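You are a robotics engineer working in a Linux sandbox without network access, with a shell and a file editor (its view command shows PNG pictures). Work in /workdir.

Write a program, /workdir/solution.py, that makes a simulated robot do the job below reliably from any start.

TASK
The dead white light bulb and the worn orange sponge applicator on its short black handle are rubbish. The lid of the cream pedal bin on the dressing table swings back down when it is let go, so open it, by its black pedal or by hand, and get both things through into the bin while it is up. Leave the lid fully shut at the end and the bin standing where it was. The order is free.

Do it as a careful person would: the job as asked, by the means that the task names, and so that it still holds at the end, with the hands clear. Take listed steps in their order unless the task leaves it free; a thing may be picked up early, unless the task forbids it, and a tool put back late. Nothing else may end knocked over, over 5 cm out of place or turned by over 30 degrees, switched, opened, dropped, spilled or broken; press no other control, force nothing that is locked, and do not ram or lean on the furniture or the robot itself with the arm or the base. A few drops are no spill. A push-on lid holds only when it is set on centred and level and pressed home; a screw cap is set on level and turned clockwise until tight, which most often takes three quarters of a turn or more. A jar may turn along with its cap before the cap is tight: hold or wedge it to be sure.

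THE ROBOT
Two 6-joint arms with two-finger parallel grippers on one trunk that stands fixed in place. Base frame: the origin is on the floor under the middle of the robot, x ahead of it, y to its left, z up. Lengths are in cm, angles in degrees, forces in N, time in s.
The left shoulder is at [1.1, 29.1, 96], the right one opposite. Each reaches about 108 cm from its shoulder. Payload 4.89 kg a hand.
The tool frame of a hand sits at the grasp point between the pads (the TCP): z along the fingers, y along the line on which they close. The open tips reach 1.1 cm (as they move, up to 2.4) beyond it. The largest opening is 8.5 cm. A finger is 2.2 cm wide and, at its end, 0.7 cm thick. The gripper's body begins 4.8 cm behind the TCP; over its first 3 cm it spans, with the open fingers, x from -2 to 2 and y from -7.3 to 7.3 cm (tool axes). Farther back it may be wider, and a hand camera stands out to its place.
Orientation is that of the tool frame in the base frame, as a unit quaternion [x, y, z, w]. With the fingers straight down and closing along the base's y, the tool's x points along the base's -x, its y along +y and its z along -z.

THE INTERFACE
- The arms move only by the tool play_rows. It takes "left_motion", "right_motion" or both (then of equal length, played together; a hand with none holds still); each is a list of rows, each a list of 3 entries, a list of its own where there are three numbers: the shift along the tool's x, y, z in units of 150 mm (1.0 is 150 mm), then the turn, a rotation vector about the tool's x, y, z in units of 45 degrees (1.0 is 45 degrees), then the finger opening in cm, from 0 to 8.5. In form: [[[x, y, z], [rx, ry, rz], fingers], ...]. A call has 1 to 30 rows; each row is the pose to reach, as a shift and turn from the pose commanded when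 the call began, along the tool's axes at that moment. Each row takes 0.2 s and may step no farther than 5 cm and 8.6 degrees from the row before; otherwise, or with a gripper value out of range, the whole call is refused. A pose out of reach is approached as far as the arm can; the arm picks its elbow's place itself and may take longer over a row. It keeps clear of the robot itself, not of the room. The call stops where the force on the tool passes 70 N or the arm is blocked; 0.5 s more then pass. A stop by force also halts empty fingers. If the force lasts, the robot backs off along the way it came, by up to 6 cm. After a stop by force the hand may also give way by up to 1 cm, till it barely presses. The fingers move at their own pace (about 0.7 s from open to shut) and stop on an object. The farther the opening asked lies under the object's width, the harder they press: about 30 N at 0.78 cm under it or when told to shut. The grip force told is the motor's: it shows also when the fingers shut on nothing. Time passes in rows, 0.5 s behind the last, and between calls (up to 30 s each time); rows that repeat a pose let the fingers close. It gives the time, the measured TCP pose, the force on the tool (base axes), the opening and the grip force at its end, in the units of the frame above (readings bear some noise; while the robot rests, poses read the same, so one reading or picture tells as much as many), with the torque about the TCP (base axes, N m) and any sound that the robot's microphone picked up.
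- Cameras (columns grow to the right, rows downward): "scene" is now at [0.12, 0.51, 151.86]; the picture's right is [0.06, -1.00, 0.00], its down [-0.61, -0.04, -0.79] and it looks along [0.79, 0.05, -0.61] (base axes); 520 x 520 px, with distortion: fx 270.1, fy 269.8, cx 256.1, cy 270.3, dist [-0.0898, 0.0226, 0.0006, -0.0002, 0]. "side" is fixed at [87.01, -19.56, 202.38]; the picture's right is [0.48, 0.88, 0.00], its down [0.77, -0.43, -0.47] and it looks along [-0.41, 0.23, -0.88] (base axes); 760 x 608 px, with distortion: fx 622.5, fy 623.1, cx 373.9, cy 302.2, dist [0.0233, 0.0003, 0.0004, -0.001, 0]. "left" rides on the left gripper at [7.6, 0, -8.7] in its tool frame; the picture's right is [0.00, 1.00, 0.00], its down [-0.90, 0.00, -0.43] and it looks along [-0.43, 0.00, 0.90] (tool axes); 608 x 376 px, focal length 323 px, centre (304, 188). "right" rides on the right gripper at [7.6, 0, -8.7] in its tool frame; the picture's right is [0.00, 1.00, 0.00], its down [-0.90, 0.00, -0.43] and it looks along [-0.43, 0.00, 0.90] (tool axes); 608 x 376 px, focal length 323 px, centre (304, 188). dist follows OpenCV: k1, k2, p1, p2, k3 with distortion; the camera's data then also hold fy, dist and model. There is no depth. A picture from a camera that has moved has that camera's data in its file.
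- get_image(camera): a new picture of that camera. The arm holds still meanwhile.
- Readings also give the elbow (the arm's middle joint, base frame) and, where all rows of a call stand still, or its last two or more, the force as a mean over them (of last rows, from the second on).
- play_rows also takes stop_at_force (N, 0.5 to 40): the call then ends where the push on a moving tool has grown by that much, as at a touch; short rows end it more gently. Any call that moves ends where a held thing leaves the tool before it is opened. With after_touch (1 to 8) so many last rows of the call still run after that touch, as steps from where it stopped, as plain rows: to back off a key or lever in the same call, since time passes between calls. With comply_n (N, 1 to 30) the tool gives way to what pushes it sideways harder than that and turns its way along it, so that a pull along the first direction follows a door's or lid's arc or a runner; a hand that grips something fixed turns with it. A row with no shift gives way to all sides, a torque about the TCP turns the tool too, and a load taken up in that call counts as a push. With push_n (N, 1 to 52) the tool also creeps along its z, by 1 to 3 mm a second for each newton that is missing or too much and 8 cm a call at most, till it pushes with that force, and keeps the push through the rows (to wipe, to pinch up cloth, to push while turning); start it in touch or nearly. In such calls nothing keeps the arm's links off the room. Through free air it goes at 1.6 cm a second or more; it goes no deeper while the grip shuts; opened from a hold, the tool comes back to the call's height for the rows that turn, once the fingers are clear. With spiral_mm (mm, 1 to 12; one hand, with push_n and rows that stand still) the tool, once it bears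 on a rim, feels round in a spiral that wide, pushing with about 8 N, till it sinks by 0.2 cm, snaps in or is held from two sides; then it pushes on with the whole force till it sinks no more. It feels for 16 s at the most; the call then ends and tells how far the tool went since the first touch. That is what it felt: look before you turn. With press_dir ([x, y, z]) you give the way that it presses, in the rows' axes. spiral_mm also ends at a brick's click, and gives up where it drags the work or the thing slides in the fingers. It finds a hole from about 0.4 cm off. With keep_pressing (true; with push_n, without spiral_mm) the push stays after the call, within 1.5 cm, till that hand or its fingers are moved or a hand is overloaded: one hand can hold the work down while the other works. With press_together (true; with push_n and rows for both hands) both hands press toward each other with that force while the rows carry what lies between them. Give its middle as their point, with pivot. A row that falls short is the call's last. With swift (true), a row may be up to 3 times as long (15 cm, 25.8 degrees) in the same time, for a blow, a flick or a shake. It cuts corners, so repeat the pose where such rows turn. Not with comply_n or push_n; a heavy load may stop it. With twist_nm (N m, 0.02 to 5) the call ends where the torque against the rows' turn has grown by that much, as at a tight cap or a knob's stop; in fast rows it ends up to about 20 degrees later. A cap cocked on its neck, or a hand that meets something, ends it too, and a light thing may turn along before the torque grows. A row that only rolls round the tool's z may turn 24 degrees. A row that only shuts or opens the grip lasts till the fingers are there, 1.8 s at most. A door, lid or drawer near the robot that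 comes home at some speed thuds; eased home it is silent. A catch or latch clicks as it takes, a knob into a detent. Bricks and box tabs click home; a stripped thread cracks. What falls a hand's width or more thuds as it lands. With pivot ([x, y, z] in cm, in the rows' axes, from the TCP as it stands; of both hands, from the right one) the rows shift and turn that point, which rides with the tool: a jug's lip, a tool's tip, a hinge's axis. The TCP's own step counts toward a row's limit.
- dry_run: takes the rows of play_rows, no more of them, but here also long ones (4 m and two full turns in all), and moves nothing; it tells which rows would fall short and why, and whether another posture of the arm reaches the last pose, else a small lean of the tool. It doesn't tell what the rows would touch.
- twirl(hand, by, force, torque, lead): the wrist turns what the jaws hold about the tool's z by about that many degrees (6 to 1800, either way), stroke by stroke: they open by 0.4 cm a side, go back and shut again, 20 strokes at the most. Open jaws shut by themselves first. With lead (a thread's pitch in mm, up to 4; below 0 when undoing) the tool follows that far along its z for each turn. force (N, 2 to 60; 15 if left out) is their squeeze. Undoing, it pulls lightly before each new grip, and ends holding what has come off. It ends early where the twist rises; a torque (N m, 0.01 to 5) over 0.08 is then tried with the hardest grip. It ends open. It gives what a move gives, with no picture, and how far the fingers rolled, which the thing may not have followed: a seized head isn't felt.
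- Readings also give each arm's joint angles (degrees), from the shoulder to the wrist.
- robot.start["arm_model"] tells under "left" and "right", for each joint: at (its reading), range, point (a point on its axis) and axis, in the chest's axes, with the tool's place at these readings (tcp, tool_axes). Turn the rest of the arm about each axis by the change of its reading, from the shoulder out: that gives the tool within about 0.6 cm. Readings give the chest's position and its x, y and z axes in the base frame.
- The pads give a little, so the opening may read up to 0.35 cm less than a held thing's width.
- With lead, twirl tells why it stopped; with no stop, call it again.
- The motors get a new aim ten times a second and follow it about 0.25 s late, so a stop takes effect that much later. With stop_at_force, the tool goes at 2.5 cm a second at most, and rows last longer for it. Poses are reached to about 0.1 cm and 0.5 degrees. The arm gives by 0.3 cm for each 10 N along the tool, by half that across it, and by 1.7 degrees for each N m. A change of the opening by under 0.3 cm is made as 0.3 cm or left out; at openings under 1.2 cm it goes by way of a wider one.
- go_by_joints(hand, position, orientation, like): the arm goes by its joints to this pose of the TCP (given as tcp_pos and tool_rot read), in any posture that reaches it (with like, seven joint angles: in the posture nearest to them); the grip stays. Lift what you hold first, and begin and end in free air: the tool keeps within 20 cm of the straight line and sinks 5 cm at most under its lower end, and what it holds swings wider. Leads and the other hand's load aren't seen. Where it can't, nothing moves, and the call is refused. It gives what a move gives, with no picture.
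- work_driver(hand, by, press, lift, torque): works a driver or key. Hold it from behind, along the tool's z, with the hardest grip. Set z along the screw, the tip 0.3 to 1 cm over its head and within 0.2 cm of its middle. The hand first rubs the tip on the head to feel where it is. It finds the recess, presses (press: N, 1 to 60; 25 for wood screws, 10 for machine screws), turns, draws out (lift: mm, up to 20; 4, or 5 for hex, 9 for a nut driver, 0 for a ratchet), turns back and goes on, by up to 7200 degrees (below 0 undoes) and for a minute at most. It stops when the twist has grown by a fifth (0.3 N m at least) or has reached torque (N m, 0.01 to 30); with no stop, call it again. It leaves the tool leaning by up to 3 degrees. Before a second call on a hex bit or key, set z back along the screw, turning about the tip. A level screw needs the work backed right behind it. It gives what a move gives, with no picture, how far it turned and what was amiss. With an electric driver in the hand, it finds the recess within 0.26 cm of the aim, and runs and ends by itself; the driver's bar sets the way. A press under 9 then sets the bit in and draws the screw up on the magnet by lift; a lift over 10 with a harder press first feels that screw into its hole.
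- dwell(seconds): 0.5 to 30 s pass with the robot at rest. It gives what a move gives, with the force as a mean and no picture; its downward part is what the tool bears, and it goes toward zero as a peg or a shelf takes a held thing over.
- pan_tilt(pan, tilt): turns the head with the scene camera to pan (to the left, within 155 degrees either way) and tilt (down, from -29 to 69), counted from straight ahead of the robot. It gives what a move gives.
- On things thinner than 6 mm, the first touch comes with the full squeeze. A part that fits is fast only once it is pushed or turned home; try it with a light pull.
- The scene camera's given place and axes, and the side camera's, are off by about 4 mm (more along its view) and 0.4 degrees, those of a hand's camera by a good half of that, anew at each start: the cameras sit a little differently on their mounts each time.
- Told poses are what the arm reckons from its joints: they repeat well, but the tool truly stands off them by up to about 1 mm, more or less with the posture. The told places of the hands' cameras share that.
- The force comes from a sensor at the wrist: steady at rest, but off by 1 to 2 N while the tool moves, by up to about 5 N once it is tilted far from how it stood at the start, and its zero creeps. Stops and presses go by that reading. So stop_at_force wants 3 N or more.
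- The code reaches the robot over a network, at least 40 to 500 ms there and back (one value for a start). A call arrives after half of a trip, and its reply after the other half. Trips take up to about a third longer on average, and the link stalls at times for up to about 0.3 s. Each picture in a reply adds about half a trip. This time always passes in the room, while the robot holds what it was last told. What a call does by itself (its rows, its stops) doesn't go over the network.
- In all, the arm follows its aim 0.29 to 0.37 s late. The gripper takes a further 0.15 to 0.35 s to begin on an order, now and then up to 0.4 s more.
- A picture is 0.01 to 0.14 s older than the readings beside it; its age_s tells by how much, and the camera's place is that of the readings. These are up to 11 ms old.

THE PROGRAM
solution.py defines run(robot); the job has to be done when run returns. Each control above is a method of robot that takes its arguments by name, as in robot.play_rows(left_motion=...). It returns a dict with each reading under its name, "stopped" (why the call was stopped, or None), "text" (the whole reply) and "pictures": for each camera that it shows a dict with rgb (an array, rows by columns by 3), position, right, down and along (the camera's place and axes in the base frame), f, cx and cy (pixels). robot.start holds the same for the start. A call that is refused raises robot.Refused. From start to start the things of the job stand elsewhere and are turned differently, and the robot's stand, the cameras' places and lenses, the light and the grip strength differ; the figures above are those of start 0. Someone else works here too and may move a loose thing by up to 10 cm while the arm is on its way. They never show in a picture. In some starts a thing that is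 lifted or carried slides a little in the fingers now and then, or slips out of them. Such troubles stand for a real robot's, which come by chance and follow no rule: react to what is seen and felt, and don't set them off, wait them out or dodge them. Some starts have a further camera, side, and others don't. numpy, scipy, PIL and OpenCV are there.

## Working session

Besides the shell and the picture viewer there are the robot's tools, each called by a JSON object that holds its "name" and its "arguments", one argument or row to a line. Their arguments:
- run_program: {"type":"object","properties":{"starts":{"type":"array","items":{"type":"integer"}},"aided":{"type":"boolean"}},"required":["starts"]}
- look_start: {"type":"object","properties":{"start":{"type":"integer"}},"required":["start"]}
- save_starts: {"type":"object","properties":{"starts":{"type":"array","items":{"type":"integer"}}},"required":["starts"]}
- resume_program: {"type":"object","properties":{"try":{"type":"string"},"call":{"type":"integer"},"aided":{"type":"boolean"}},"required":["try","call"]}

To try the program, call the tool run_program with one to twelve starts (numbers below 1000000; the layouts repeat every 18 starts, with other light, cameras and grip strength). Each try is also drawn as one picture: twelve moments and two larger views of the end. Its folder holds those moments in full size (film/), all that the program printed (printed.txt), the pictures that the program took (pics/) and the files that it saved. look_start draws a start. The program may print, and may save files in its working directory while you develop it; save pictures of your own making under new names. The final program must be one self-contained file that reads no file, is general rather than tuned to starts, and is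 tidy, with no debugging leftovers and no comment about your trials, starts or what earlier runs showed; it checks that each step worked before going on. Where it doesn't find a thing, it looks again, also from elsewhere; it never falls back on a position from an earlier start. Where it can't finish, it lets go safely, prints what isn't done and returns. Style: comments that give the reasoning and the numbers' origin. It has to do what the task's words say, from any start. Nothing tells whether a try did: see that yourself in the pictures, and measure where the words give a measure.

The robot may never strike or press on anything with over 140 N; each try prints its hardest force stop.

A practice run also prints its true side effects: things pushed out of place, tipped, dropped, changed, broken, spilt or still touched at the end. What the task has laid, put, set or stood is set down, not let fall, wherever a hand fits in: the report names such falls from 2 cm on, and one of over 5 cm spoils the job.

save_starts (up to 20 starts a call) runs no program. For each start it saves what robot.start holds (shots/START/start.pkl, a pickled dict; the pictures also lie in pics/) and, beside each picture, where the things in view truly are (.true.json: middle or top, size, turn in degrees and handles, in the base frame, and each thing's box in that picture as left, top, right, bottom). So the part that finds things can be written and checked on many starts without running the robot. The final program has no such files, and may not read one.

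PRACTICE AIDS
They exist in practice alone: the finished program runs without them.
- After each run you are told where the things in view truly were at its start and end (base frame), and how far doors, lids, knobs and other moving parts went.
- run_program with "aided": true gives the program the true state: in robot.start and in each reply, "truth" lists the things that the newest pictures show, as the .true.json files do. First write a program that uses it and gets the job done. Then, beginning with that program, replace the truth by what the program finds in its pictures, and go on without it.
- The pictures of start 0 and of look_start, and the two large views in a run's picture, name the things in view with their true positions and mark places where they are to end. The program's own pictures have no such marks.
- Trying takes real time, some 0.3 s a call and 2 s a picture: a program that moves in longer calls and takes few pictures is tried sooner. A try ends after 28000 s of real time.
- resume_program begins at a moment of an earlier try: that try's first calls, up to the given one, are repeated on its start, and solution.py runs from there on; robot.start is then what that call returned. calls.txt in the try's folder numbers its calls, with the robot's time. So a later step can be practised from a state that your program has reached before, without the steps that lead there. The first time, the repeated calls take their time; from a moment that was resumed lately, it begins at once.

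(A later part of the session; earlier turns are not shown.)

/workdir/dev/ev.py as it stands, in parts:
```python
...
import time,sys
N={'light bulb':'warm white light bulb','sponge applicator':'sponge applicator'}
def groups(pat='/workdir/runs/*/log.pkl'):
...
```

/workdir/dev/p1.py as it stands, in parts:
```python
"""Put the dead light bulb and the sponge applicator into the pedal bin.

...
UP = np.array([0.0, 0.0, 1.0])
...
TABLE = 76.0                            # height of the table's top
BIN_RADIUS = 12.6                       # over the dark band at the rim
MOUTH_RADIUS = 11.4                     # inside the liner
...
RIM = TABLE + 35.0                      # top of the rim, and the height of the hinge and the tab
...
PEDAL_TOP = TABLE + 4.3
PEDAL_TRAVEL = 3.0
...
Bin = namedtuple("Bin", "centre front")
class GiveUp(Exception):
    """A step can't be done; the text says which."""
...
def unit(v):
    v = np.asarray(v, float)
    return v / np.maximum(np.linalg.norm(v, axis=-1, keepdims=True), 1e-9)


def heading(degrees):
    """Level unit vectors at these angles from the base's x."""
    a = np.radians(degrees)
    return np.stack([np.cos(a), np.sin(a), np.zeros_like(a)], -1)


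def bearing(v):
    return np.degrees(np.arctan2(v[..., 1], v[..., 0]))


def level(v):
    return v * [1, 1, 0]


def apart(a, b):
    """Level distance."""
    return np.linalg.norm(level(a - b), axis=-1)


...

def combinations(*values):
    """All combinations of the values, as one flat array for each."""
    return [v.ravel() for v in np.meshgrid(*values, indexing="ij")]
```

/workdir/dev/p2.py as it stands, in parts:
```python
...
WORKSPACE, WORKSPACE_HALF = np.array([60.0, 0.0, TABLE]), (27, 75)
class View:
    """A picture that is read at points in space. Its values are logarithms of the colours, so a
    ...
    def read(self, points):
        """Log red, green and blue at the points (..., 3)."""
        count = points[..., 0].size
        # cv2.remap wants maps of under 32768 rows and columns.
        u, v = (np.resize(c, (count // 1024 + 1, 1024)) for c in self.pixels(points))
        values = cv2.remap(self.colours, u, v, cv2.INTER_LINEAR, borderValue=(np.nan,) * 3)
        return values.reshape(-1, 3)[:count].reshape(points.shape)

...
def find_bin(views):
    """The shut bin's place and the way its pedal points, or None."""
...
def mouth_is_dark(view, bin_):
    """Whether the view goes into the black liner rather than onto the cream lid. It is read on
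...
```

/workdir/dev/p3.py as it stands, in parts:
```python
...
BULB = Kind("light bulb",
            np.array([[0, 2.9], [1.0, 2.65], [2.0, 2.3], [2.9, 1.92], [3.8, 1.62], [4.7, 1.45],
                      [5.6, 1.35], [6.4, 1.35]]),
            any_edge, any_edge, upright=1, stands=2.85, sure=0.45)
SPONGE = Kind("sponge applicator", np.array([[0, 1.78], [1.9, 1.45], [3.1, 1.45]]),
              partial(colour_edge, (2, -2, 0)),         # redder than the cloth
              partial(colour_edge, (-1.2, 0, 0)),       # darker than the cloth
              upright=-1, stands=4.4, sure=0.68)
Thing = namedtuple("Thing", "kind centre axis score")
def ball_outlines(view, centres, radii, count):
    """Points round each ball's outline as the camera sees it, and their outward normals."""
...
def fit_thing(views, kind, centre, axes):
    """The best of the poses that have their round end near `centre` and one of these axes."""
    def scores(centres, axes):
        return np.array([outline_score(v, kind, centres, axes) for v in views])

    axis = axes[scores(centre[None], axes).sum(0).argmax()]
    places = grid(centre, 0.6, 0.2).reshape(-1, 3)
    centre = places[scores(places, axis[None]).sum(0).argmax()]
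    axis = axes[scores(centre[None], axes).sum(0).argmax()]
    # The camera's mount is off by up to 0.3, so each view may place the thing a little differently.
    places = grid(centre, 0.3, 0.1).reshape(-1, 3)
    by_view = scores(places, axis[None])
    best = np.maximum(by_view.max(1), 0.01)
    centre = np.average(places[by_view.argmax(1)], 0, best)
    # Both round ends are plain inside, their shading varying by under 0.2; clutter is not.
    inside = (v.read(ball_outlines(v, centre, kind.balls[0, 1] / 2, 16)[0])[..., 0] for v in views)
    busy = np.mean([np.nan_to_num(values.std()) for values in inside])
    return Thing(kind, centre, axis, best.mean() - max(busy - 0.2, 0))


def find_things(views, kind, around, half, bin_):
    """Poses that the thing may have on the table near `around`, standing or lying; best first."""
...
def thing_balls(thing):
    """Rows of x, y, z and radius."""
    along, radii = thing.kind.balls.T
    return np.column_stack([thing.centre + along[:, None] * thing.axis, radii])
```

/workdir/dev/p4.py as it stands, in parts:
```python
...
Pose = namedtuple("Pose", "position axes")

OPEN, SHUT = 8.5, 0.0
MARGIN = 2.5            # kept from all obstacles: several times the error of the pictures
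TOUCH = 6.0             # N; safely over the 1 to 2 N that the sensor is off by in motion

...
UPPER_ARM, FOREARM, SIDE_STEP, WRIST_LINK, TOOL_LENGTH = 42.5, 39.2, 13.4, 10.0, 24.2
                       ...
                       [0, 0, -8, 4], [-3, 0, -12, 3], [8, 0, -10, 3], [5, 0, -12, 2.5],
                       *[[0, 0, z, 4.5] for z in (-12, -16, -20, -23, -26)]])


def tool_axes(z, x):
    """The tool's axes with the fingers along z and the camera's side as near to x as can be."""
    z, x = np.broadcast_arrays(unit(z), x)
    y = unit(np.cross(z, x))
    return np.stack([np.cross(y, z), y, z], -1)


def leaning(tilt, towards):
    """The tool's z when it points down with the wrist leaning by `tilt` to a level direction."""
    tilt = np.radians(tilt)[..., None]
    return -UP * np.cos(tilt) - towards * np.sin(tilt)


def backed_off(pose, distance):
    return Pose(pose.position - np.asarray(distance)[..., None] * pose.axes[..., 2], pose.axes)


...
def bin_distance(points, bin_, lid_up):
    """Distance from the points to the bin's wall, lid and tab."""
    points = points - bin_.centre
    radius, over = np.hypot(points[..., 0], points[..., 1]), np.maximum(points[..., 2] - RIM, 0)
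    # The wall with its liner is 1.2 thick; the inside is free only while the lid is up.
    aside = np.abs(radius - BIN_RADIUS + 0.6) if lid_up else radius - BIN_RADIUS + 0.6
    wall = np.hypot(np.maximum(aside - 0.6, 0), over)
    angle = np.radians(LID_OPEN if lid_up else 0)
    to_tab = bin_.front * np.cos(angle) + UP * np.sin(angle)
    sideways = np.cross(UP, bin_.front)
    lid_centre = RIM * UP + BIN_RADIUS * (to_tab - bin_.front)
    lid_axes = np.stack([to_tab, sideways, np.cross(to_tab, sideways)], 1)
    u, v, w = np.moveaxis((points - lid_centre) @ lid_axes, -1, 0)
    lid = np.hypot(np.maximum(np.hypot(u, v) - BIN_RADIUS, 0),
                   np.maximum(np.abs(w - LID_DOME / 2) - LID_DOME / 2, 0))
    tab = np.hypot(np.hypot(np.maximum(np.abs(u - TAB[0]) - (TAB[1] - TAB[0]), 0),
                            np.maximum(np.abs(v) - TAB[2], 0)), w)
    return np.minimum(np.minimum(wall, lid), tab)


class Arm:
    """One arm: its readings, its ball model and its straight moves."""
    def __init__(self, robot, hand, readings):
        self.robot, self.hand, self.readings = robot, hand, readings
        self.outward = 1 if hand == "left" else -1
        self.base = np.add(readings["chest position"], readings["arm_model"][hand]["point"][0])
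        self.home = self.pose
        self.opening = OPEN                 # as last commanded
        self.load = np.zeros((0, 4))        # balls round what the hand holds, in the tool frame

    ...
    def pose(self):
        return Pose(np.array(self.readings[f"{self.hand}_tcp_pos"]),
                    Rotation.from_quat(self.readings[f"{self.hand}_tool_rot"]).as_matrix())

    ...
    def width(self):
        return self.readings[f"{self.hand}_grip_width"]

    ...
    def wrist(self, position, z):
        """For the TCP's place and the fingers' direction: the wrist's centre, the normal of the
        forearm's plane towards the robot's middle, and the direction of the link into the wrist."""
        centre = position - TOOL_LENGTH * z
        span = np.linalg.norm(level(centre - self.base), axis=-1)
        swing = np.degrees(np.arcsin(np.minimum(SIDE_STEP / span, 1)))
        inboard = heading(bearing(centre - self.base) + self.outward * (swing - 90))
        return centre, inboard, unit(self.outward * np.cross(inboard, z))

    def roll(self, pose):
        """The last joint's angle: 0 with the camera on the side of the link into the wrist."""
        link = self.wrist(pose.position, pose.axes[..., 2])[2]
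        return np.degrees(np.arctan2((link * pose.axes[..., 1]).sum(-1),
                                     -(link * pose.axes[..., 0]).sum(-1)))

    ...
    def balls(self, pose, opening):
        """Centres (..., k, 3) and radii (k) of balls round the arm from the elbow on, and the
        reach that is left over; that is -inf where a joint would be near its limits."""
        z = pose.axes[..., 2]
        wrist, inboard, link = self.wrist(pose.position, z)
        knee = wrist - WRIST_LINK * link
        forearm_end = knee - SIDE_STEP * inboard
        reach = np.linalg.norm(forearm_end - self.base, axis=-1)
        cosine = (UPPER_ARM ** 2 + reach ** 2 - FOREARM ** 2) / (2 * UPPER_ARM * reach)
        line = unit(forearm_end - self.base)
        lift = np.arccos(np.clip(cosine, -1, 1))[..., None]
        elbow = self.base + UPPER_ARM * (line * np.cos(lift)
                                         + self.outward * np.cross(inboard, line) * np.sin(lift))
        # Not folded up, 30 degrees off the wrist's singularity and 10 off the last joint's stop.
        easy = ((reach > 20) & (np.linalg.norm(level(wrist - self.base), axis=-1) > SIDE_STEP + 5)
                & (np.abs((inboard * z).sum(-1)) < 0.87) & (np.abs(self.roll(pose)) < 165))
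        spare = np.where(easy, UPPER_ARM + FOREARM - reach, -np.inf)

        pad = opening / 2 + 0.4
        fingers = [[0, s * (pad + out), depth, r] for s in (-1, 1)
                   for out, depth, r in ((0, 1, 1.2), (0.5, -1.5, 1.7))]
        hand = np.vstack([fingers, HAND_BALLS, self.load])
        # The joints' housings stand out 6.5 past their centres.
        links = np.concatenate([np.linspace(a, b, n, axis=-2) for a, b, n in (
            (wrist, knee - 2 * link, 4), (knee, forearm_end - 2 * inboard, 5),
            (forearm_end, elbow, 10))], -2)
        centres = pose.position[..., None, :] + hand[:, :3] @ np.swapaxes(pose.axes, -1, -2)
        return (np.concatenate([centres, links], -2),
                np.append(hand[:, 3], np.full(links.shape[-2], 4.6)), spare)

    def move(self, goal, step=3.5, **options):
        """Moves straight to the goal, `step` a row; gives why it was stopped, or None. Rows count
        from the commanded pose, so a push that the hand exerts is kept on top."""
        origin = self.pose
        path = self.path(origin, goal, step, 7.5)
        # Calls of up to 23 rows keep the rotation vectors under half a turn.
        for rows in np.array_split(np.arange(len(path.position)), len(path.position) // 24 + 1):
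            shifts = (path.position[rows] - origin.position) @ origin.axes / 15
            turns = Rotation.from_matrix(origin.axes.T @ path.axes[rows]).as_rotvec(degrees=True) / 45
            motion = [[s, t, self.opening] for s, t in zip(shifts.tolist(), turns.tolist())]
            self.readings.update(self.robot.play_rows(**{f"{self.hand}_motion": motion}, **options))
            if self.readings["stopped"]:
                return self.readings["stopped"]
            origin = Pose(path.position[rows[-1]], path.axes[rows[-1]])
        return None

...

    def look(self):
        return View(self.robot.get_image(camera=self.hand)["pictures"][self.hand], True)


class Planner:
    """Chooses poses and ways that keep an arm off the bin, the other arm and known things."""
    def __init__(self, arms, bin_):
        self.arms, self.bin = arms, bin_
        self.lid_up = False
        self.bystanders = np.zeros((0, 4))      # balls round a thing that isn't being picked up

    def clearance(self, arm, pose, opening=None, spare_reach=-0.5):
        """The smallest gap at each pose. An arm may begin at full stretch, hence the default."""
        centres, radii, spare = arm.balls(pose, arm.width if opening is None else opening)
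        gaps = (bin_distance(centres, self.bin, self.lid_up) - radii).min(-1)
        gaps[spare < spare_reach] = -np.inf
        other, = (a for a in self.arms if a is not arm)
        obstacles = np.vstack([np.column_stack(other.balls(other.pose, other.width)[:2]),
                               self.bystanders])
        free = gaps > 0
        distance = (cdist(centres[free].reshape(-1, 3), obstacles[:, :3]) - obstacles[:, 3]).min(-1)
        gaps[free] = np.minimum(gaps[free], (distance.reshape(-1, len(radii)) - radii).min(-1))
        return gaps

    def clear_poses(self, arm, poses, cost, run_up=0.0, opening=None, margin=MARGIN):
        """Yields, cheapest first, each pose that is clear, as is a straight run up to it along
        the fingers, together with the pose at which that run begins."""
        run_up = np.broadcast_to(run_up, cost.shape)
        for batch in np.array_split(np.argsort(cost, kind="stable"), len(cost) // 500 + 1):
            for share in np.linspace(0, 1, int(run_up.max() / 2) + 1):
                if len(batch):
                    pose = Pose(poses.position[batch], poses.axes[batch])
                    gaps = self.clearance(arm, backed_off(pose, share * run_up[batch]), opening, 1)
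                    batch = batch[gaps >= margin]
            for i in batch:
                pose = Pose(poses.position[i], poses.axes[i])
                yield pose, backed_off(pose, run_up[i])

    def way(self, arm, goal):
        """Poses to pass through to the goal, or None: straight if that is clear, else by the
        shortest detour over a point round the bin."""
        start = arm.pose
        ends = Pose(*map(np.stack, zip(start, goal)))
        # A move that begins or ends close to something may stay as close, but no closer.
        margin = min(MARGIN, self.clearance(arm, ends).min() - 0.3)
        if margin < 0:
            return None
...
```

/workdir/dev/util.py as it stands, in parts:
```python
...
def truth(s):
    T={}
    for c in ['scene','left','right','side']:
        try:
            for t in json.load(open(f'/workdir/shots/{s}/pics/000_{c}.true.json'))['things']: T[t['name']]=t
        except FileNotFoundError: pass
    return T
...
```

```bash
cd /workdir/dev; python3 - <<'E'
s=open('p3.py').read()
s=s.replace("sure=0.45","sure=0.47").replace("sure=0.68","sure=0.65")
s=s.replace('''    inside = (v.read(ball_outlines(v, centre, kind.balls[0, 1] / 2, 16)[0])[..., 0] for v in views)
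    busy = np.mean([np.nan_to_num(values.std()) for values in inside])
    return Thing(kind, centre, axis, best.mean() - max(busy - 0.2, 0))''','''    inside = [v.read(ball_outlines(v, centre, kind.balls[0, 1] / 2, 16)[0])[0, :, 0] for v in views]
    busy = np.ma.masked_invalid(inside).std(1).filled(0).max()
    return Thing(kind, centre, axis, best.mean() - max(busy - 0.2, 0))''')
open('p3.py','w').write(s)

s=open('old/p4.py').read()
s=s.replace('''def combinations(*values):
    """All combinations of the values, as one flat array for each."""
    return [v.ravel() for v in np.meshgrid(*values, indexing="ij")]


''','''def at(poses, index):
    return Pose(poses.position[index], poses.axes[index])


''')
s=s.replace('''    # The wall with its liner is 1.2 thick; the inside is free only while the lid is up.
    aside = np.abs(radius - BIN_RADIUS + 0.6) if lid_up else radius - BIN_RADIUS + 0.6
    wall = np.hypot(np.maximum(aside - 0.6, 0), over)
''','''    # The inside is free only while the lid is up.
    aside = np.maximum(radius - BIN_RADIUS, MOUTH_RADIUS - radius if lid_up else 0)
    wall = np.hypot(np.maximum(aside, 0), over)
''')
s=s.replace("span = np.linalg.norm(level(centre - self.base), axis=-1)","span = apart(centre, self.base)")
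s=s.replace("(np.linalg.norm(level(wrist - self.base), axis=-1) > SIDE_STEP + 5)","(apart(wrist, self.base) > SIDE_STEP + 5)")
i=s.index("    def move(self, goal"); j=s.index("    def look(self)")
s=s[:i]+'''    def play(self, rows, **options):
        motion = [[list(shift), list(turn), self.opening] for shift, turn in rows]
        self.readings.update(self.robot.play_rows(**{f"{self.hand}_motion": motion}, **options))
        return self.readings["stopped"]

    def grip(self, opening):
        self.opening = float(opening)
        self.play([((0, 0, 0), (0, 0, 0))])

    def move(self, goal, step=3.5, **options):
        """Moves straight to the goal, `step` a row; gives why it was stopped, or None. Rows count
        from the commanded pose, so a push that the hand exerts is kept on top."""
        origin = self.pose
        path = self.path(origin, goal, step, 7.5)
        # Calls of up to 23 rows keep the rotation vectors under half a turn.
        for rows in np.array_split(np.arange(len(path.position)), len(path.position) // 24 + 1):
            shifts = (path.position[rows] - origin.position) @ origin.axes / 15
            turns = Rotation.from_matrix(origin.axes.T @ path.axes[rows]).as_rotvec(degrees=True) / 45
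            stopped = self.play(zip(shifts.tolist(), turns.tolist()), **options)
            if len(self.load):
                print('#carry', self.pose.position, self.width, stopped)
                if stopped:
                    self.grip(SHUT)     # a stop may have caught emptied fingers still on their way
                if self.width < EMPTY:
                    self.load = NO_BALLS
                    raise Slipped
            if stopped:
                return stopped
            origin = at(path, rows[-1])
        return None

    def lower(self, distance, step, **options):
        pose = self.pose
        return self.move(Pose(pose.position - distance * UP, pose.axes), step, **options)

'''+s[j:]
s=s.replace('''OPEN, SHUT = 8.5, 0.0
''','''OPEN, SHUT = 8.5, 0.0
EMPTY = 1.0             # fingers that close further hold nothing: the thinnest part is 2.6 wide
''')
s=s.replace('''                       *[[0, 0, z, 4.5] for z in (-12, -16, -20, -23, -26)]])
''','''                       *[[0, 0, z, 4.5] for z in (-12, -16, -20, -23, -26)]])
NO_BALLS = np.zeros((0, 4))
''')
s=s.replace("self.load = np.zeros((0, 4))        #","self.load = NO_BALLS                #")
s=s.replace("self.bystanders = np.zeros((0, 4))      #","self.bystander = NO_BALLS           #")
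s=s.replace("self.bystanders]","self.bystander]")
s=s.replace('''                    pose = Pose(poses.position[batch], poses.axes[batch])
                    gaps = self.clearance(arm, backed_off(pose, share * run_up[batch]), opening, 1)
                    batch = batch[gaps >= margin]
            for i in batch:
                pose = Pose(poses.position[i], poses.axes[i])
                yield pose, backed_off(pose, run_up[i])
''','''                    on_the_way = backed_off(at(poses, batch), share * run_up[batch])
                    batch = batch[self.clearance(arm, on_the_way, opening, 1) >= margin]
            for i in batch:
                yield at(poses, i), backed_off(at(poses, i), run_up[i])
''')
i=s.index("    def way(self")
s=s[:i]+'''    def waypoints(self, arm, ends):
        """A move's two ends, followed by clear poses over them and round the bin."""
        angle, radius = combinations(np.arange(0, 360, 20), [12, 18, 24, 34])
        spots = np.vstack([level(ends.position), self.bin.centre + heading(angle) * radius[:, None]])
        heights = np.append(ends.position[:, 2], RIM + np.array([7, 14, 24]))
        # Beyond the move's ends stands clutter that isn't modelled, and under them may stand things.
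        spots = spots[spots[:, 0] <= ends.position[:, 0].max()]
        heights = heights[heights >= ends.position[:, 2].min()]
        spot, height, end = combinations(np.arange(len(spots)), heights, [0, 1])
        poses = Pose(spots[spot] + height[:, None] * UP, ends.axes[end])
        clear = at(poses, self.clearance(arm, poses, spare_reach=1) >= MARGIN)
        return Pose(*map(np.concatenate, zip(ends, clear)))

    def way(self, arm, goal):
        """Poses to pass through to the goal, or None. This is an A* search that tests a straight
        move only when it is the most promising one left."""
        ends = Pose(*map(np.stack, zip(arm.pose, goal)))
        # A move that begins or ends close to something may stay as close, but no closer.
        margin = min(MARGIN, self.clearance(arm, ends).min() - 0.3)
        if margin < 0:
            return None
        poses = self.waypoints(arm, ends)
        x, _, z = poses.position.T
        # A load should travel low, and over the table. That surely reaches as near to the robot as
        # the bin's wall and the place where the move begins.
        overhang = np.maximum(min(x[0], self.bin.centre[0] - BIN_RADIUS) - x, 0)
        risk = 1 + bool(len(arm.load)) * ((z - z.min()) / 15 + overhang)
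        lengths = cdist(poses.position, poses.position)
        # A halt at a waypoint takes as long as 10 cm of the way.
        costs = lengths * (risk[:, None] + risk) / 2 + 10
        ways, queue, tests = {}, [(0.0, 0.0, 0, None)], 0
        while queue and tests < 3000:
            _, cost, node, parent = heapq.heappop(queue)
            if node in ways:
                continue
            if parent is not None:
                tests += 1
                path = arm.path(at(poses, parent), at(poses, node), 1.5, 5)
                if self.clearance(arm, path).min() < margin:
                    continue
            ways[node] = [] if parent is None else ways[parent] + [at(poses, node)]
            if node == 1:
                return ways[node]
            for other, total in enumerate(cost + costs[node]):
                heapq.heappush(queue, (total + lengths[other, 1] + 10 * (other != 1), total, other, node))
        return None


'''
open('p4.py','w').write(s)
E
cat > p5.py <<'E'
# ---------------------------------------------------------------------------------- the job

TRIES = 4               # for each step that may fail by chance
PRESS_TILT = 22.0       # leans the wrist well off the bin's wall
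PRESS_RADIUS = 17.2     # of the TCP, which puts the shut fingers' leading edge mid-pedal
PRESS_REACH = 2.7       # that edge lies so far under the TCP
PRESSING = 3.0          # N; the pedal pushes back with 6 or more, the sensor's zero creeps by 1
BULB_TOP = TABLE + 10.5
HOVER = BULB_TOP + 4.5  # the TCP's height at which the fingertips pass over a standing bulb
CAMERA_AT = np.array([7.6, 0, -8.7])    # in the tool frame
CAMERA_PITCH = 25.5     # between its line of sight and the fingers

# How a thing is taken: the pose, the pose above it, the thing's width there and the opening.
Grasp = namedtuple("Grasp", "pose hover width opening")


class Job:
    def __init__(self, robot):
        self.robot = robot
        self.readings = dict(robot.start)
        self.arms = [Arm(robot, hand, self.readings) for hand in ("left", "right")]
        self.planner = self.presser = self.picker = None
        self.rubbish = [BULB, SPONGE]       # still to go in; the taller one first, to clear the way
        self.grasp = None                   # the latest
        self.pedal_rest = None              # the TCP's height at first touch, while the pedal is held
        self.unloaded = None                # the presser's upward force before that touch

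    def do(self):
        bin_ = self.locate_bin(self.robot.start["pictures"])
        self.planner = Planner(self.arms, bin_)
        # The pedal is for the left hand unless it points clearly to the right.
        self.presser, self.picker = self.arms if bin_.front[1] > -0.25 else self.arms[::-1]
        # This also takes the picker out of the lid's swing.
        self.aim_camera(self.search_spots()[0], 55, 0)
        self.open_lid()
        for _ in range(2 * TRIES):
            kind = self.rubbish[0]
            if self.throw_away(kind):
                self.rubbish.remove(kind)
                if not self.rubbish:
                    return
            else:
                self.rubbish.reverse()      # the other thing may have been in the way

    def go(self, arm, goal):
        """A free move; gives False, with nothing moved, if there is no clear way."""
        way = self.planner.way(arm, goal)
        for pose in way or ():
            stopped = arm.move(pose)
            if stopped or np.linalg.norm(arm.pose.position - pose.position) > 1:
                raise GiveUp(f"the {arm.hand} hand didn't get where it was sent ({stopped})")
        return way is not None

    def scene(self):
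        return View(self.robot.get_image(camera="scene")["pictures"]["scene"], False)

    # The bin and its lid

    def locate_bin(self, pictures=None):
        """From the given pictures, else from new ones with the head turned this way and that."""
        bin_ = pictures and find_bin([View(pictures[c], c != "scene") for c in ("scene", "left", "right")])
        for pan in (0, 25, -25):
            if not bin_:
                self.robot.pan_tilt(pan=pan, tilt=38)
                bin_ = find_bin([self.scene(), *(arm.look() for arm in self.arms)])
        if not bin_:
            raise GiveUp("the bin wasn't found")
        return bin_

    def over_pedal(self, radius, height):
        centre, front = self.planner.bin
        return Pose(centre + radius * front + height * UP, tool_axes(leaning(PRESS_TILT, front), front))

    def view_of_bin(self):
        """The presser's picture from where it shows the pedal, both bands and the lid."""
        if not self.go(self.presser, self.over_pedal(29, RIM + 12)):
            raise GiveUp("there is no clear way to the front of the bin")
        self.presser.grip(OPEN)
        return self.presser.look()

    def open_lid(self):
        for _ in range(TRIES):
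            expected = self.planner.bin
            self.planner.bin = find_bin([self.view_of_bin()]) or self.locate_bin()
            # Two looks that agree within their errors show that the bin stands still.
            if apart(self.planner.bin.centre, expected.centre) < 1.5:
                if self.press_pedal() and mouth_is_dark(self.scene(), self.planner.bin):
                    return
                self.release_pedal()
        raise GiveUp("the pedal didn't lift the lid")

    def pedal_force(self):
        return self.presser.upward_force - self.unloaded

    def pedal_is_down(self):
        travel = self.pedal_rest - self.presser.pose.position[2]
        print('#pedal', travel, self.pedal_force())
        return abs(travel - PEDAL_TRAVEL) < 0.6 and self.pedal_force() > PRESSING

    def press_pedal(self):
        arm, touch = self.presser, PEDAL_TOP + PRESS_REACH
        arm.grip(SHUT)
        if not self.go(arm, self.over_pedal(PRESS_RADIUS + 3, touch + 7)):
            return False
        arm.move(self.over_pedal(PRESS_RADIUS, touch + 1.5), 1.0)
        self.unloaded = arm.upward_force
        touched = arm.lower(3, 0.2, stop_at_force=PRESSING)
        self.pedal_rest = arm.pose.position[2]
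        if not touched:
            return False
        self.planner.lid_up = True
        arm.lower(PEDAL_TRAVEL, 0.25)
        # The arm gives a little, so go on in small steps till the pedal's stop holds the hand.
        # Each step against the stop adds about 6 N.
        for _ in range(8):
            before = arm.pose.position[2]
            if arm.lower(0.25, 0.15) or before - arm.pose.position[2] < 0.08:
                break
        return self.pedal_is_down()

    def release_pedal(self):
        arm = self.presser
        if self.pedal_rest is None:
            return
        arm.lower(arm.pose.position[2] - self.pedal_rest + 0.3, 0.15)
        # The lid's edge moves ten times as far as the pedal; at 0.5 cm a second it lands silently.
        for _ in range(8):
            if self.pedal_force() < PRESSING / 2:
                break
            arm.lower(-0.3, 0.01)
        arm.move(self.over_pedal(PRESS_RADIUS + 3, PEDAL_TOP + PRESS_REACH + 7), 1.5)
        self.pedal_rest, self.planner.lid_up = None, False

    def check_lid(self):
        """The tab shows at the rim's height only while the lid is down."""
        view, before = self.view_of_bin(), self.planner.bin
        after = find_bin([view]) or self.locate_bin()
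        if mouth_is_dark(view, after):
            raise GiveUp("the lid isn't shut")
        if apart(after.centre, before.centre) > 2:
            raise GiveUp(f"the bin stands {apart(after.centre, before.centre):.0f} cm off its place")

    # Finding a thing

    def search_spots(self):
        """Points on the table whose surveys cover the picker's side of the bin and its front."""
        beside = WORKSPACE + [0, self.planner.bin.centre[1], 0]
        return [beside + [ahead, self.picker.outward * aside, 0]
                for ahead, aside in ((4, 40), (-8, 20), (-6, 60), (14, 35), (-14, 0))]

    def aim_camera(self, target, distance, aside):
        """Takes the picker's camera to about so far from the target, on the robot's side and by the
        angle `aside` off the straight way. Slanting by 30 degrees it sees a standing thing's stem."""
        arm = self.picker
        turn, slant, further = combinations(np.arange(-60, 61, 15), [30, 20, 40], [0, 8, 16])
        back = heading(180 + aside + turn)
        axes = tool_axes(leaning(slant - CAMERA_PITCH, back), back)
        cameras = target - leaning(slant, back) * (distance + further)[:, None]
        cost = np.abs(turn) + np.abs(slant - 30) + 3 * further
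        clear = self.planner.clear_poses(arm, Pose(cameras - axes @ CAMERA_AT, axes), cost,
                                         opening=OPEN, margin=4)
        if not any(self.go(arm, pose) for pose, _ in islice(clear, 3)):
            return False
        if arm.opening < OPEN:
            arm.grip(OPEN)
        return True

    def views_of(self, target, distance):
        """Two pictures from different sides, which tell a solid thing from a flat likeness."""
        return [self.picker.look() for aside in (-22, 22) if self.aim_camera(target, distance, aside)]

    def candidates(self, kind, views, around, half):
        things = find_things(views, kind, around, half, self.planner.bin) if views else []
        print('#cand', kind.name, [(t.centre.round(1).tolist(), round(t.axis[2]), round(float(t.score), 2)) for t in things[:3]])
        return things

    def find(self, kind):
        """Surveys the table from afar, and takes a close look at whatever resembles the thing."""
        self.planner.bystander = NO_BALLS
        for spot in self.search_spots():
            # From afar a finger may hide the thing in one of the pictures, so less is asked.
            for hint in self.candidates(kind, self.views_of(spot, 55), spot, (30, 40))[:2]:
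                if hint.score < 0.7 * kind.sure:
                    break
                views = self.views_of(hint.centre, 32)
                # 14 cm covers the 10 by which someone may have moved it meanwhile.
                for thing in self.candidates(kind, views, hint.centre, 14)[:1]:
                    if thing.score > kind.sure:
                        self.note_bystander(thing, views)
                        return thing
        return None

    def note_bystander(self, thing, views):
        for kind in self.rubbish:
            if kind is not thing.kind:
                for other in self.candidates(kind, views, thing.centre, 14)[:1]:
                    if other.score > 0.8 * kind.sure:
                        self.planner.bystander = thing_balls(other)

    # Picking it up and putting it in

    def plan_grasp(self, thing):
        kind, standing = thing.kind, abs(thing.axis[2]) > 0.9
        # The shut pads reach 2.3 past the TCP. They cover the cap of a standing bulb, which is too
        # tall to be taken by its globe; else they go well past the round end's widest place, but
        # stay 0.4 over the table.
        if standing and kind is BULB:
            height, width = BULB_TOP - 0.25, 2 * kind.balls[-1, 1]
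        else:
            height, width = max(thing.centre[2] - 0.8, TABLE + 2.7), 2 * kind.balls[0, 1]
        point, opening = level(thing.centre) + height * UP, min(width + 3.5, OPEN)
        yaws = np.arange(0, 360, 15) if standing else bearing(thing.axis) + np.array([0, 180])
        yaw, askew, tilt = combinations(yaws, [0] if standing else [0, -15, 15], [0, 12, 24])
        from_bin = unit(level(point - self.planner.bin.centre))
        poses = Pose(np.tile(point, (len(yaw), 1)), tool_axes(leaning(tilt, from_bin), heading(yaw + askew)))
        # Best is upright, with the camera towards the robot and so away from the clutter.
        cost = np.abs((yaw + askew) % 360 - 180) + 5 * tilt + 8 * np.abs(askew)
        run_up = (HOVER - height) / np.cos(np.radians(tilt))
        for margin in (MARGIN, 1.5, 0.7):
            for pose, hover in self.planner.clear_poses(self.picker, poses, cost, run_up, opening, margin):
                return Grasp(pose, hover, width, opening)
        return None

    def hover_over(self, thing):
        self.grasp = self.plan_grasp(thing)
        if self.grasp is None:
            return False
        if abs(self.picker.opening - self.grasp.opening) > 0.1:
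            self.picker.grip(self.grasp.opening)
        return self.go(self.picker, self.grasp.hover)

    def pick_up(self, thing):
        arm = self.picker
        if not self.hover_over(thing):
            return False
        # The last look is the most exact, and shows whether the thing is still there.
        thing = fit_thing([arm.look()], thing.kind, thing.centre, thing.axis[None])
        print('#hover', thing.centre.round(1), round(float(thing.score), 2))
        if thing.score < thing.kind.sure or not self.hover_over(thing):
            return False
        pose, hover, width, opening = self.grasp
        if not arm.move(pose, 0.5, stop_at_force=TOUCH):
            arm.grip(SHUT)
            print('#grip', arm.width, self.readings[f'{arm.hand}_grasp_force'])
            # The pads give by up to 0.35, and neither thing is quite round.
            if abs(arm.width - width) < 0.8:
                self.lift(thing)
                return True
            arm.grip(opening)
        arm.move(hover, 2)
        return False

    def lift(self, thing):
        arm, pose = self.picker, self.grasp.pose
        balls = thing_balls(thing)
        if abs(thing.axis[2]) < 0.9:
            # Held by one end, a lying thing may swing down.
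            balls = np.vstack([balls, thing_balls(thing._replace(axis=-UP))])
        arm.load = np.column_stack([(balls[:, :3] - pose.position) @ pose.axes, balls[:, 3] + 0.5])
        # High enough to pass over the other thing.
        rise = BULB_TOP + MARGIN - (balls[:, 2] - balls[:, 3]).min()
        stopped = arm.move(backed_off(pose, rise / -pose.axes[2, 2]), 2)
        if stopped:
            raise GiveUp(f"the {thing.kind.name} couldn't be lifted ({stopped})")

    def over_mouth(self, pose):
        """How far inside the mouth's edge the load lies, seen from above."""
        load = self.picker.load
        centres = pose.position[..., None, :] + load[:, :3] @ np.swapaxes(pose.axes, -1, -2)
        return MOUTH_RADIUS - (apart(centres, self.planner.bin.centre) + load[:, 3]).max(-1)

    def release_poses(self):
        """Yields poses in which to let go, deepest first, each with the pose from which to enter.
        The open lid leans over half of the mouth, so the hand has to come in aslant."""
        arm, (centre, front) = self.picker, self.planner.bin
        tilt, lean, yaw, ahead, aside, depth = combinations(
            [15, 25, 35, 45, 60], np.arange(-60, 91, 15), np.arange(0, 360, 30),
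            [-2, 0, 2, 4], np.arange(-4, 7, 2), np.arange(-6, 13, 2))
        z = leaning(tilt, heading(180 + arm.outward * lean))
        to_robot = -arm.outward * np.cross(UP, front)
        poses = Pose(centre + ahead[:, None] * front + aside[:, None] * to_robot
                     + (RIM - depth)[:, None] * UP, tool_axes(z, heading(yaw)))
        lowest = poses.position[:, 2] + (poses.axes[:, 2] @ arm.load[:, :3].T - arm.load[:, 3]).min(1)
        run_up = np.maximum(RIM + MARGIN - lowest, 0) / -z[:, 2]
        cost = (np.abs(arm.roll(poses) - arm.roll(arm.pose)) / 20 + tilt / 20
                + np.hypot(ahead, aside) / 4 - depth)
        # The fingers must be side by side, or the thing would stay lying on the lower one.
        fit = (self.over_mouth(poses) > 1) & (np.abs(poses.axes[:, 2, 1]) < 0.45)
        for margin in (MARGIN, 1.5):
            clear = self.planner.clear_poses(arm, at(poses, fit), cost[fit], run_up[fit],
                                             min(arm.width + 2.5, OPEN), margin)
            # Neighbours in the list are alike, and fail alike.
            yield from islice(clear, 0, 40, 10)

    def put_in(self):
        arm = self.picker
        for release, entry in self.release_poses():
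            print('#release', (release.position - self.planner.bin.centre).round(), release.axes[:, 2].round(2))
            if self.go(arm, entry):
                break
        else:
            raise GiveUp("there is no clear way into the bin")
        if not self.pedal_is_down():
            raise GiveUp("the hand has come off the pedal")
        stopped = arm.move(release, 0.5, stop_at_force=TOUCH)
        if stopped:
            arm.move(entry, 2.5)
            raise GiveUp(f"the way into the bin is blocked ({stopped})")
        load, arm.load = arm.load, NO_BALLS
        arm.grip(min(arm.width + 2.5, OPEN))
        print('#open', self.readings['text'].splitlines()[-1])
        # Fingers that now shut on nothing show that the thing has gone down into the bin.
        arm.grip(SHUT)
        if arm.width > EMPTY:
            arm.load = load
        arm.move(entry, 2.5)
        if len(arm.load):
            raise GiveUp("the thing stayed in the hand")

    def throw_away(self, kind):
        """One try at one thing; gives whether it went in."""
        thing = self.find(kind)
        try:
            if thing and self.pick_up(thing):
                self.put_in()
                return True
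        except Slipped:
            print(f"The {kind.name} slipped out of the fingers.")
        return False

    # Ending

    def put_back(self):
        """Sets a held thing down where it was taken."""
        arm, (pose, hover, _, opening) = self.picker, self.grasp
        if self.go(arm, hover):
            arm.move(pose, 0.5, stop_at_force=TOUCH)
            arm.load = NO_BALLS
            arm.grip(opening)
            arm.move(hover, 2)

    def withdraw_picker(self):
        if len(self.picker.load):
            self.put_back()
        self.go(self.picker, self.picker.home)

    def withdraw_presser(self):
        self.go(self.presser, self.presser.home)


def run(robot):
    job = Job(robot)
    # The steps after the first leave things safe and the hands clear, whatever became of it.
    for step in (job.do, job.withdraw_picker, job.release_pedal, job.check_lid, job.withdraw_presser):
        try:
            step()
        except (GiveUp, Slipped, robot.Refused) as trouble:
            print(f"Trouble: {trouble}.")
        if job.planner is None:
            break
    for kind in job.rubbish:
        print(f"Not done: the {kind.name} wasn't seen to go into the bin.")
    if not job.rubbish:
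        print("Both things are in the bin.")
E
cat > fake.py <<'E'
# kinematic stand-in for the robot, to check the planner offline
exec(''.join(open(f).read() for f in ['p1.py','p2.py','p3.py','p4.py','p5.py']))
from util import load as load_start,truth
import time,sys,builtins
VERB=len(sys.argv)>2
def print(*a,**k):
    if VERB or not str(a[0]).startswith('#'): builtins.print(*a,**k)
class Fake:
    class Refused(Exception): pass
    def __init__(s,n): s.start=load_start(n); s.now=dict(s.start); s.now['stopped']=None; s.rows=0; s.held=0; s.log=[]
    def play_rows(s,**k):
        for h in ('left','right'):
            m=k.get(h+'_motion')
            if m:
                P=np.array([[0,0,0]]+[x[0] for x in m])*15; Q=Rotation.from_rotvec(np.array([[0,0,0]]+[x[1] for x in m])*45,degrees=True)
                assert np.linalg.norm(np.diff(P,axis=0),axis=1).max()<=5 and np.degrees((Q[:-1].inv()*Q[1:]).magnitude()).max()<=8.6 and len(m)<=30
                R=Rotation.from_quat(s.now[h+'_tool_rot']); s.now[h+'_tcp_pos']=list(s.now[h+'_tcp_pos']+R.apply(np.array(m[-1][0])*15))
                if m[-1][2]>s.now[h+'_grip_width']+1 and s.now[h+'_tcp_pos'][2]>98: s.held=0
                s.now[h+'_tool_rot']=list((R*Rotation.from_rotvec(np.array(m[-1][1])*45,degrees=True)).as_quat()); s.now[h+'_grip_width']=max(m[-1][2],s.held if h==s.pick else 0); s.rows+=len(m)
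        return dict(s.now)
    def get_image(s,camera): return s.start
mode=sys.argv[1]; rng=np.random.default_rng(1)
fit_thing=lambda v,k,c,a:Thing(k,c,a[0],1)
for n in range(18):
    r=Fake(n); job=Job(r); T=truth(n); t0=time.time(); M=np.array([1,-1 if 'm' in mode else 1,1])
    B=Bin(np.array([*T['pedal bin']['centre'][:2],0])*M,heading(T['pedal bin']['yaw']-90.)*M)
    job.planner=Planner(job.arms,B); job.presser,job.picker=job.arms[::M[1]]; r.pick=job.picker.hand
    w=job.planner.way
    def way(a,g):
        t=time.time();x=w(a,g)
        if x is None or time.time()-t>2 or (len(a.load) and 'w' in mode): print('  way',a.hand,a.pose.position.round(),g.position.round(),None if x is None else [y.position.round().tolist() for y in x[:-1]],round(time.time()-t,1))
        return x
    job.planner.way=way; print('---',n,B.centre,bearing(B.front).round())
    assert job.aim_camera(job.search_spots()[0],55,0)
    job.view_of_bin(); job.presser.grip(0); assert job.go(job.presser,job.over_pedal(20,90)); job.presser.move(job.over_pedal(17.2,80)); job.planner.lid_up=True
    job.pedal_is_down=lambda:True
    if 's' in mode:
        print('  spots',[len(job.views_of(s,55)) for s in job.search_spots()])
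    for kind,nm in ((BULB,'warm white light bulb'),(SPONGE,'sponge applicator')):
        c=np.array([*T[nm]['centre'][:2],0])*M
        if 'l' in mode:
            while True:
                c2=c+heading(rng.uniform(0,360))*10
                if apart(c2,B.centre)>19: break
            t=Thing(kind,c2+(TABLE+kind.balls[0,1])*UP,unit(heading(rng.uniform(0,360))-.2*UP),1)
        else: t=Thing(kind,c+(TABLE+kind.stands)*UP,kind.upright*UP,1)
        assert len(job.views_of(job.search_spots()[0],55))==2
        assert len(job.views_of(t.centre,32))==2
        r.held=0; g=job.plan_grasp(t)
        if g is None: print('  NO GRASP',t.centre,t.axis); continue
        job.picker.grip(g.opening); r.held=g.width
        if not job.pick_up(t): print('  NO PICK'); continue
        try: job.put_in()
        except GiveUp as e: print('  FAIL',kind.name,e); job.put_back()
    assert job.go(job.picker,job.picker.home)
    job.presser.move(job.over_pedal(20,90)); job.planner.lid_up=False; job.view_of_bin(); assert job.go(job.presser,job.presser.home)
    print('  t',round(time.time()-t0,1),r.rows)
E
export OMP_NUM_THREADS=1; (python3 fake.py w > /tmp/o1 2>&1 &  python3 fake.py ls > /tmp/o2 2>&1; wait); cat /tmp/o1 /tmp/o2
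```

```text
--- 0 [63.6  6.   0. ] 101.0
  way right [ 60. -28.  99.] [ 50.   7. 122.] [[52.0, -15.0, 125.0], [45.0, -9.0, 125.0], [50.0, 7.0, 125.0], [50.0, 7.0, 125.0]] 1.7
  way right [ 59. -18.  93.] [ 55.   6. 117.] [[52.0, -15.0, 93.0], [47.0, -0.0, 117.0], [52.0, 6.0, 117.0]] 0.7
  t 3.4 290
--- 1 [65.9 10.8  0. ] 108.0
  way right [ 57. -40.  99.] [ 58.  13. 124.] [[54.0, -10.0, 118.0], [49.0, 5.0, 125.0], [55.0, 15.0, 125.0]] 0.3
  way right [ 57. -53.  93.] [ 61.  14. 117.] [[54.0, -10.0, 93.0], [49.0, 5.0, 117.0], [54.0, 11.0, 118.0]] 0.9
  t 2.3 297
--- 2 [57.5 13.9  0. ] 130.0
  way right [ 63. -21.  99.] [ 49.  13. 124.] [[45.0, -7.0, 124.0], [46.0, 10.0, 125.0]] 0.5
  way right [ 44. -36.  93.] [ 51.  13. 118.] [[44.0, 2.0, 118.0], [46.0, 10.0, 118.0]] 0.3
  t 2.3 285
--- 3 [60.1  8.9  0. ] 146.0
  way right [ 60. -42.  99.] [ 55.   8. 124.] [[51.0, -7.0, 124.0], [51.0, 1.0, 124.0]] 0.4
  way right [ 48. -39.  93.] [ 57.   8. 118.] [[51.0, -7.0, 118.0], [51.0, 1.0, 118.0]] 0.5
  t 2.2 300
--- 4 [69.4  3.   0. ] 126.0
  way right [ 57. -36.  99.] [ 63.   3. 124.] [[57.0, -18.0, 124.0], [58.0, -1.0, 124.0]] 0.3
  way right [ 56. -27.  93.] [ 64.   3. 118.] [[56.0, -9.0, 118.0], [58.0, -1.0, 118.0]] 0.4
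  t 1.9 284
--- 5 [62.7 18.5  0. ] 170.0
  way right [ 65. -24.  99.] [ 59.  17. 124.] [[60.0, 1.0, 124.0]] 0.4
  way right [ 53. -22.  93.] [ 61.  17. 118.] [[54.0, 3.0, 118.0]] 0.4
  t 2.1 281
--- 6 [72.9  4.   0. ] 134.0
  way right [ 60. -42.  99.] [ 66.   3. 124.] [[64.0, -12.0, 124.0], [62.0, -0.0, 125.0]] 0.3
  way right [ 60. -23.  93.] [ 69.   3. 118.] [[64.0, -12.0, 118.0], [62.0, -0.0, 118.0]] 0.4
  t 1.8 316
--- 7 [63.6 -1.9  0. ] 170.0
  way right [ 53. -47.  99.] [ 58.   2. 124.] [[55.0, -17.0, 124.0]] 0.4
  way right [ 43. -27.  93.] [ 62.   1. 118.] [[50.0, -13.0, 118.0]] 0.5
  t 1.8 343
--- 8 [67.7 12.3  0. ] 128.0
  way right [ 60. -27.  99.] [ 59.  11. 124.] [[56.0, -8.0, 124.0], [56.0, 8.0, 125.0]] 0.2
  way right [ 61. -12.  93.] [ 62.  13. 118.] [[56.0, -8.0, 118.0], [56.0, 8.0, 118.0]] 0.4
  t 1.8 290
--- 9 [61.5  8.3  0. ] 103.0
  way right [ 57. -41.  99.] [ 48.   9. 122.] [[49.0, -12.0, 125.0], [43.0, -7.0, 122.0], [48.0, 9.0, 125.0]] 1.8
  way right [ 67. -30.  93.] [ 56.  11. 118.] [[49.0, -12.0, 125.0], [48.0, -3.0, 135.0], [50.0, 8.0, 135.0], [50.0, 12.0, 125.0]] 3.2
  t 6.6 292
--- 10 [71.4 19.6  0. ] 97.0
  way right [53. -8. 99.] [ 58.  21. 122.] [[53.0, -8.0, 99.0], [54.0, 13.0, 122.0], [53.0, 20.0, 125.0]] 0.2
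  way right [ 61. -42.  93.] [ 65.  23. 117.] [[59.0, -1.0, 117.0], [53.0, 4.0, 117.0], [53.0, 20.0, 117.0]] 1.1
  t 3.3 304
--- 11 [59.3 20.3  0. ] 122.0
  way right [ 56. -37.  99.] [ 50.  18. 124.] [[47.0, -0.0, 125.0], [48.0, 16.0, 125.0]] 0.3
  way right [ 54. -10.  93.] [ 53.  18. 118.] [[46.0, 9.0, 118.0]] 0.3
  t 2.1 284
--- 12 [69.1 -1.7  0. ] 115.0
  way right [ 56. -43.  99.] [ 61.  -1. 124.] [[57.0, -22.0, 118.0], [55.0, -13.0, 124.0], [57.0, -2.0, 125.0]] 0.4
  way right [ 48. -39.  93.] [ 65.  -1. 118.] [[52.0, -8.0, 118.0]] 0.6
  t 2.4 288
--- 13 [67.9 11.1  0. ] 144.0
  way right [ 52. -36.  99.] [ 62.   9. 124.] [[54.0, -0.0, 124.0]] 0.2
  way right [ 61. -11.  93.] [ 64.  11. 118.] [[61.0, -11.0, 93.0], [59.0, -4.0, 118.0], [59.0, 3.0, 118.0]] 0.5
  t 1.8 292
--- 14 [63.7 12.1  0. ] 171.0
  way right [ 47. -13.  99.] [ 59.  13. 124.] [[50.0, 1.0, 124.0]] 0.3
  way right [ 60. -39.  93.] [ 62.  15. 118.] [[55.0, -3.0, 118.0]] 0.5
  t 1.9 310
--- 15 [64.4  5.7  0. ] 168.0
  way right [ 48. -17.  99.] [ 59.   9. 124.] [[51.0, -6.0, 124.0]] 0.4
  way right [ 62. -51.  93.] [ 62.   8. 118.] [[55.0, -10.0, 118.0]] 0.6
  t 2.1 339
--- 16 [62.4 17.7  0. ] 103.0
  way right [ 47. -10.  99.] [ 51.  18. 123.] [[47.0, -10.0, 99.0], [45.0, 12.0, 125.0], [45.0, 12.0, 125.0]] 0.4
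  way right [ 61. -17.  93.] [ 54.  18. 117.] [[50.0, -3.0, 117.0], [45.0, 12.0, 117.0], [50.0, 18.0, 117.0]] 0.9
  t 3.1 279
--- 17 [63.4 19.2  0. ] 173.0
  way right [ 53. -47.  99.] [ 58.  19. 124.] [[57.0, -14.0, 99.0], [54.0, 4.0, 125.0]] 0.3
  way right [ 52. -39.  93.] [ 59.  21. 118.] [[54.0, 4.0, 118.0]] 0.3
  t 2.0 348
--- 0 [63.6  6.   0. ] 101.0
  spots [2, 2, 2, 2, 2]
  t 4.2 403
--- 1 [65.9 10.8  0. ] 108.0
  spots [2, 2, 2, 2, 2]
  t 2.4 412
--- 2 [57.5 13.9  0. ] 130.0
  spots [2, 2, 2, 2, 2]
  NO GRASP [ 33.9858162 -38.4737382  77.78     ] [-0.47094919  0.86008449 -0.19611614]
  t 2.3 330
--- 3 [60.1  8.9  0. ] 146.0
  spots [2, 2, 2, 2, 2]
  t 2.1 428
--- 4 [69.4  3.   0. ] 126.0
  spots [2, 2, 2, 2, 2]
  t 2.4 422
--- 5 [62.7 18.5  0. ] 170.0
  spots [2, 2, 2, 2, 2]
  t 2.3 419
--- 6 [72.9  4.   0. ] 134.0
  spots [2, 2, 2, 2, 2]
  t 1.8 405
--- 7 [63.6 -1.9  0. ] 170.0
  spots [2, 2, 2, 2, 2]
  t 1.9 447
--- 8 [67.7 12.3  0. ] 128.0
  spots [2, 2, 2, 2, 2]
  t 2.3 400
--- 9 [61.5  8.3  0. ] 103.0
  spots [2, 2, 2, 2, 2]
  way right [ 76. -26.  94.] [ 58.  15. 117.] [[49.0, -12.0, 117.0], [43.0, -7.0, 117.0], [43.0, -7.0, 117.0], [50.0, 12.0, 118.0]] 2.4
  t 5.8 424
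--- 10 [71.4 19.6  0. ] 97.0
  spots [2, 2, 2, 2, 2]
  t 3.4 441
--- 11 [59.3 20.3  0. ] 122.0
  spots [2, 2, 2, 2, 2]
  t 2.7 399
--- 12 [69.1 -1.7  0. ] 115.0
  spots [2, 2, 2, 2, 2]
  t 3.8 483
--- 13 [67.9 11.1  0. ] 144.0
  spots [2, 2, 2, 2, 2]
  t 2.2 448
--- 14 [63.7 12.1  0. ] 171.0
  spots [2, 2, 2, 2, 2]
  t 1.9 446
--- 15 [64.4  5.7  0. ] 168.0
  spots [2, 2, 2, 2, 2]
  t 2.3 465
--- 16 [62.4 17.7  0. ] 103.0
  spots [2, 2, 2, 2, 2]
  t 4.8 393
--- 17 [63.4 19.2  0. ] 173.0
  spots [2, 2, 2, 2, 2]
  t 2.2 427
```

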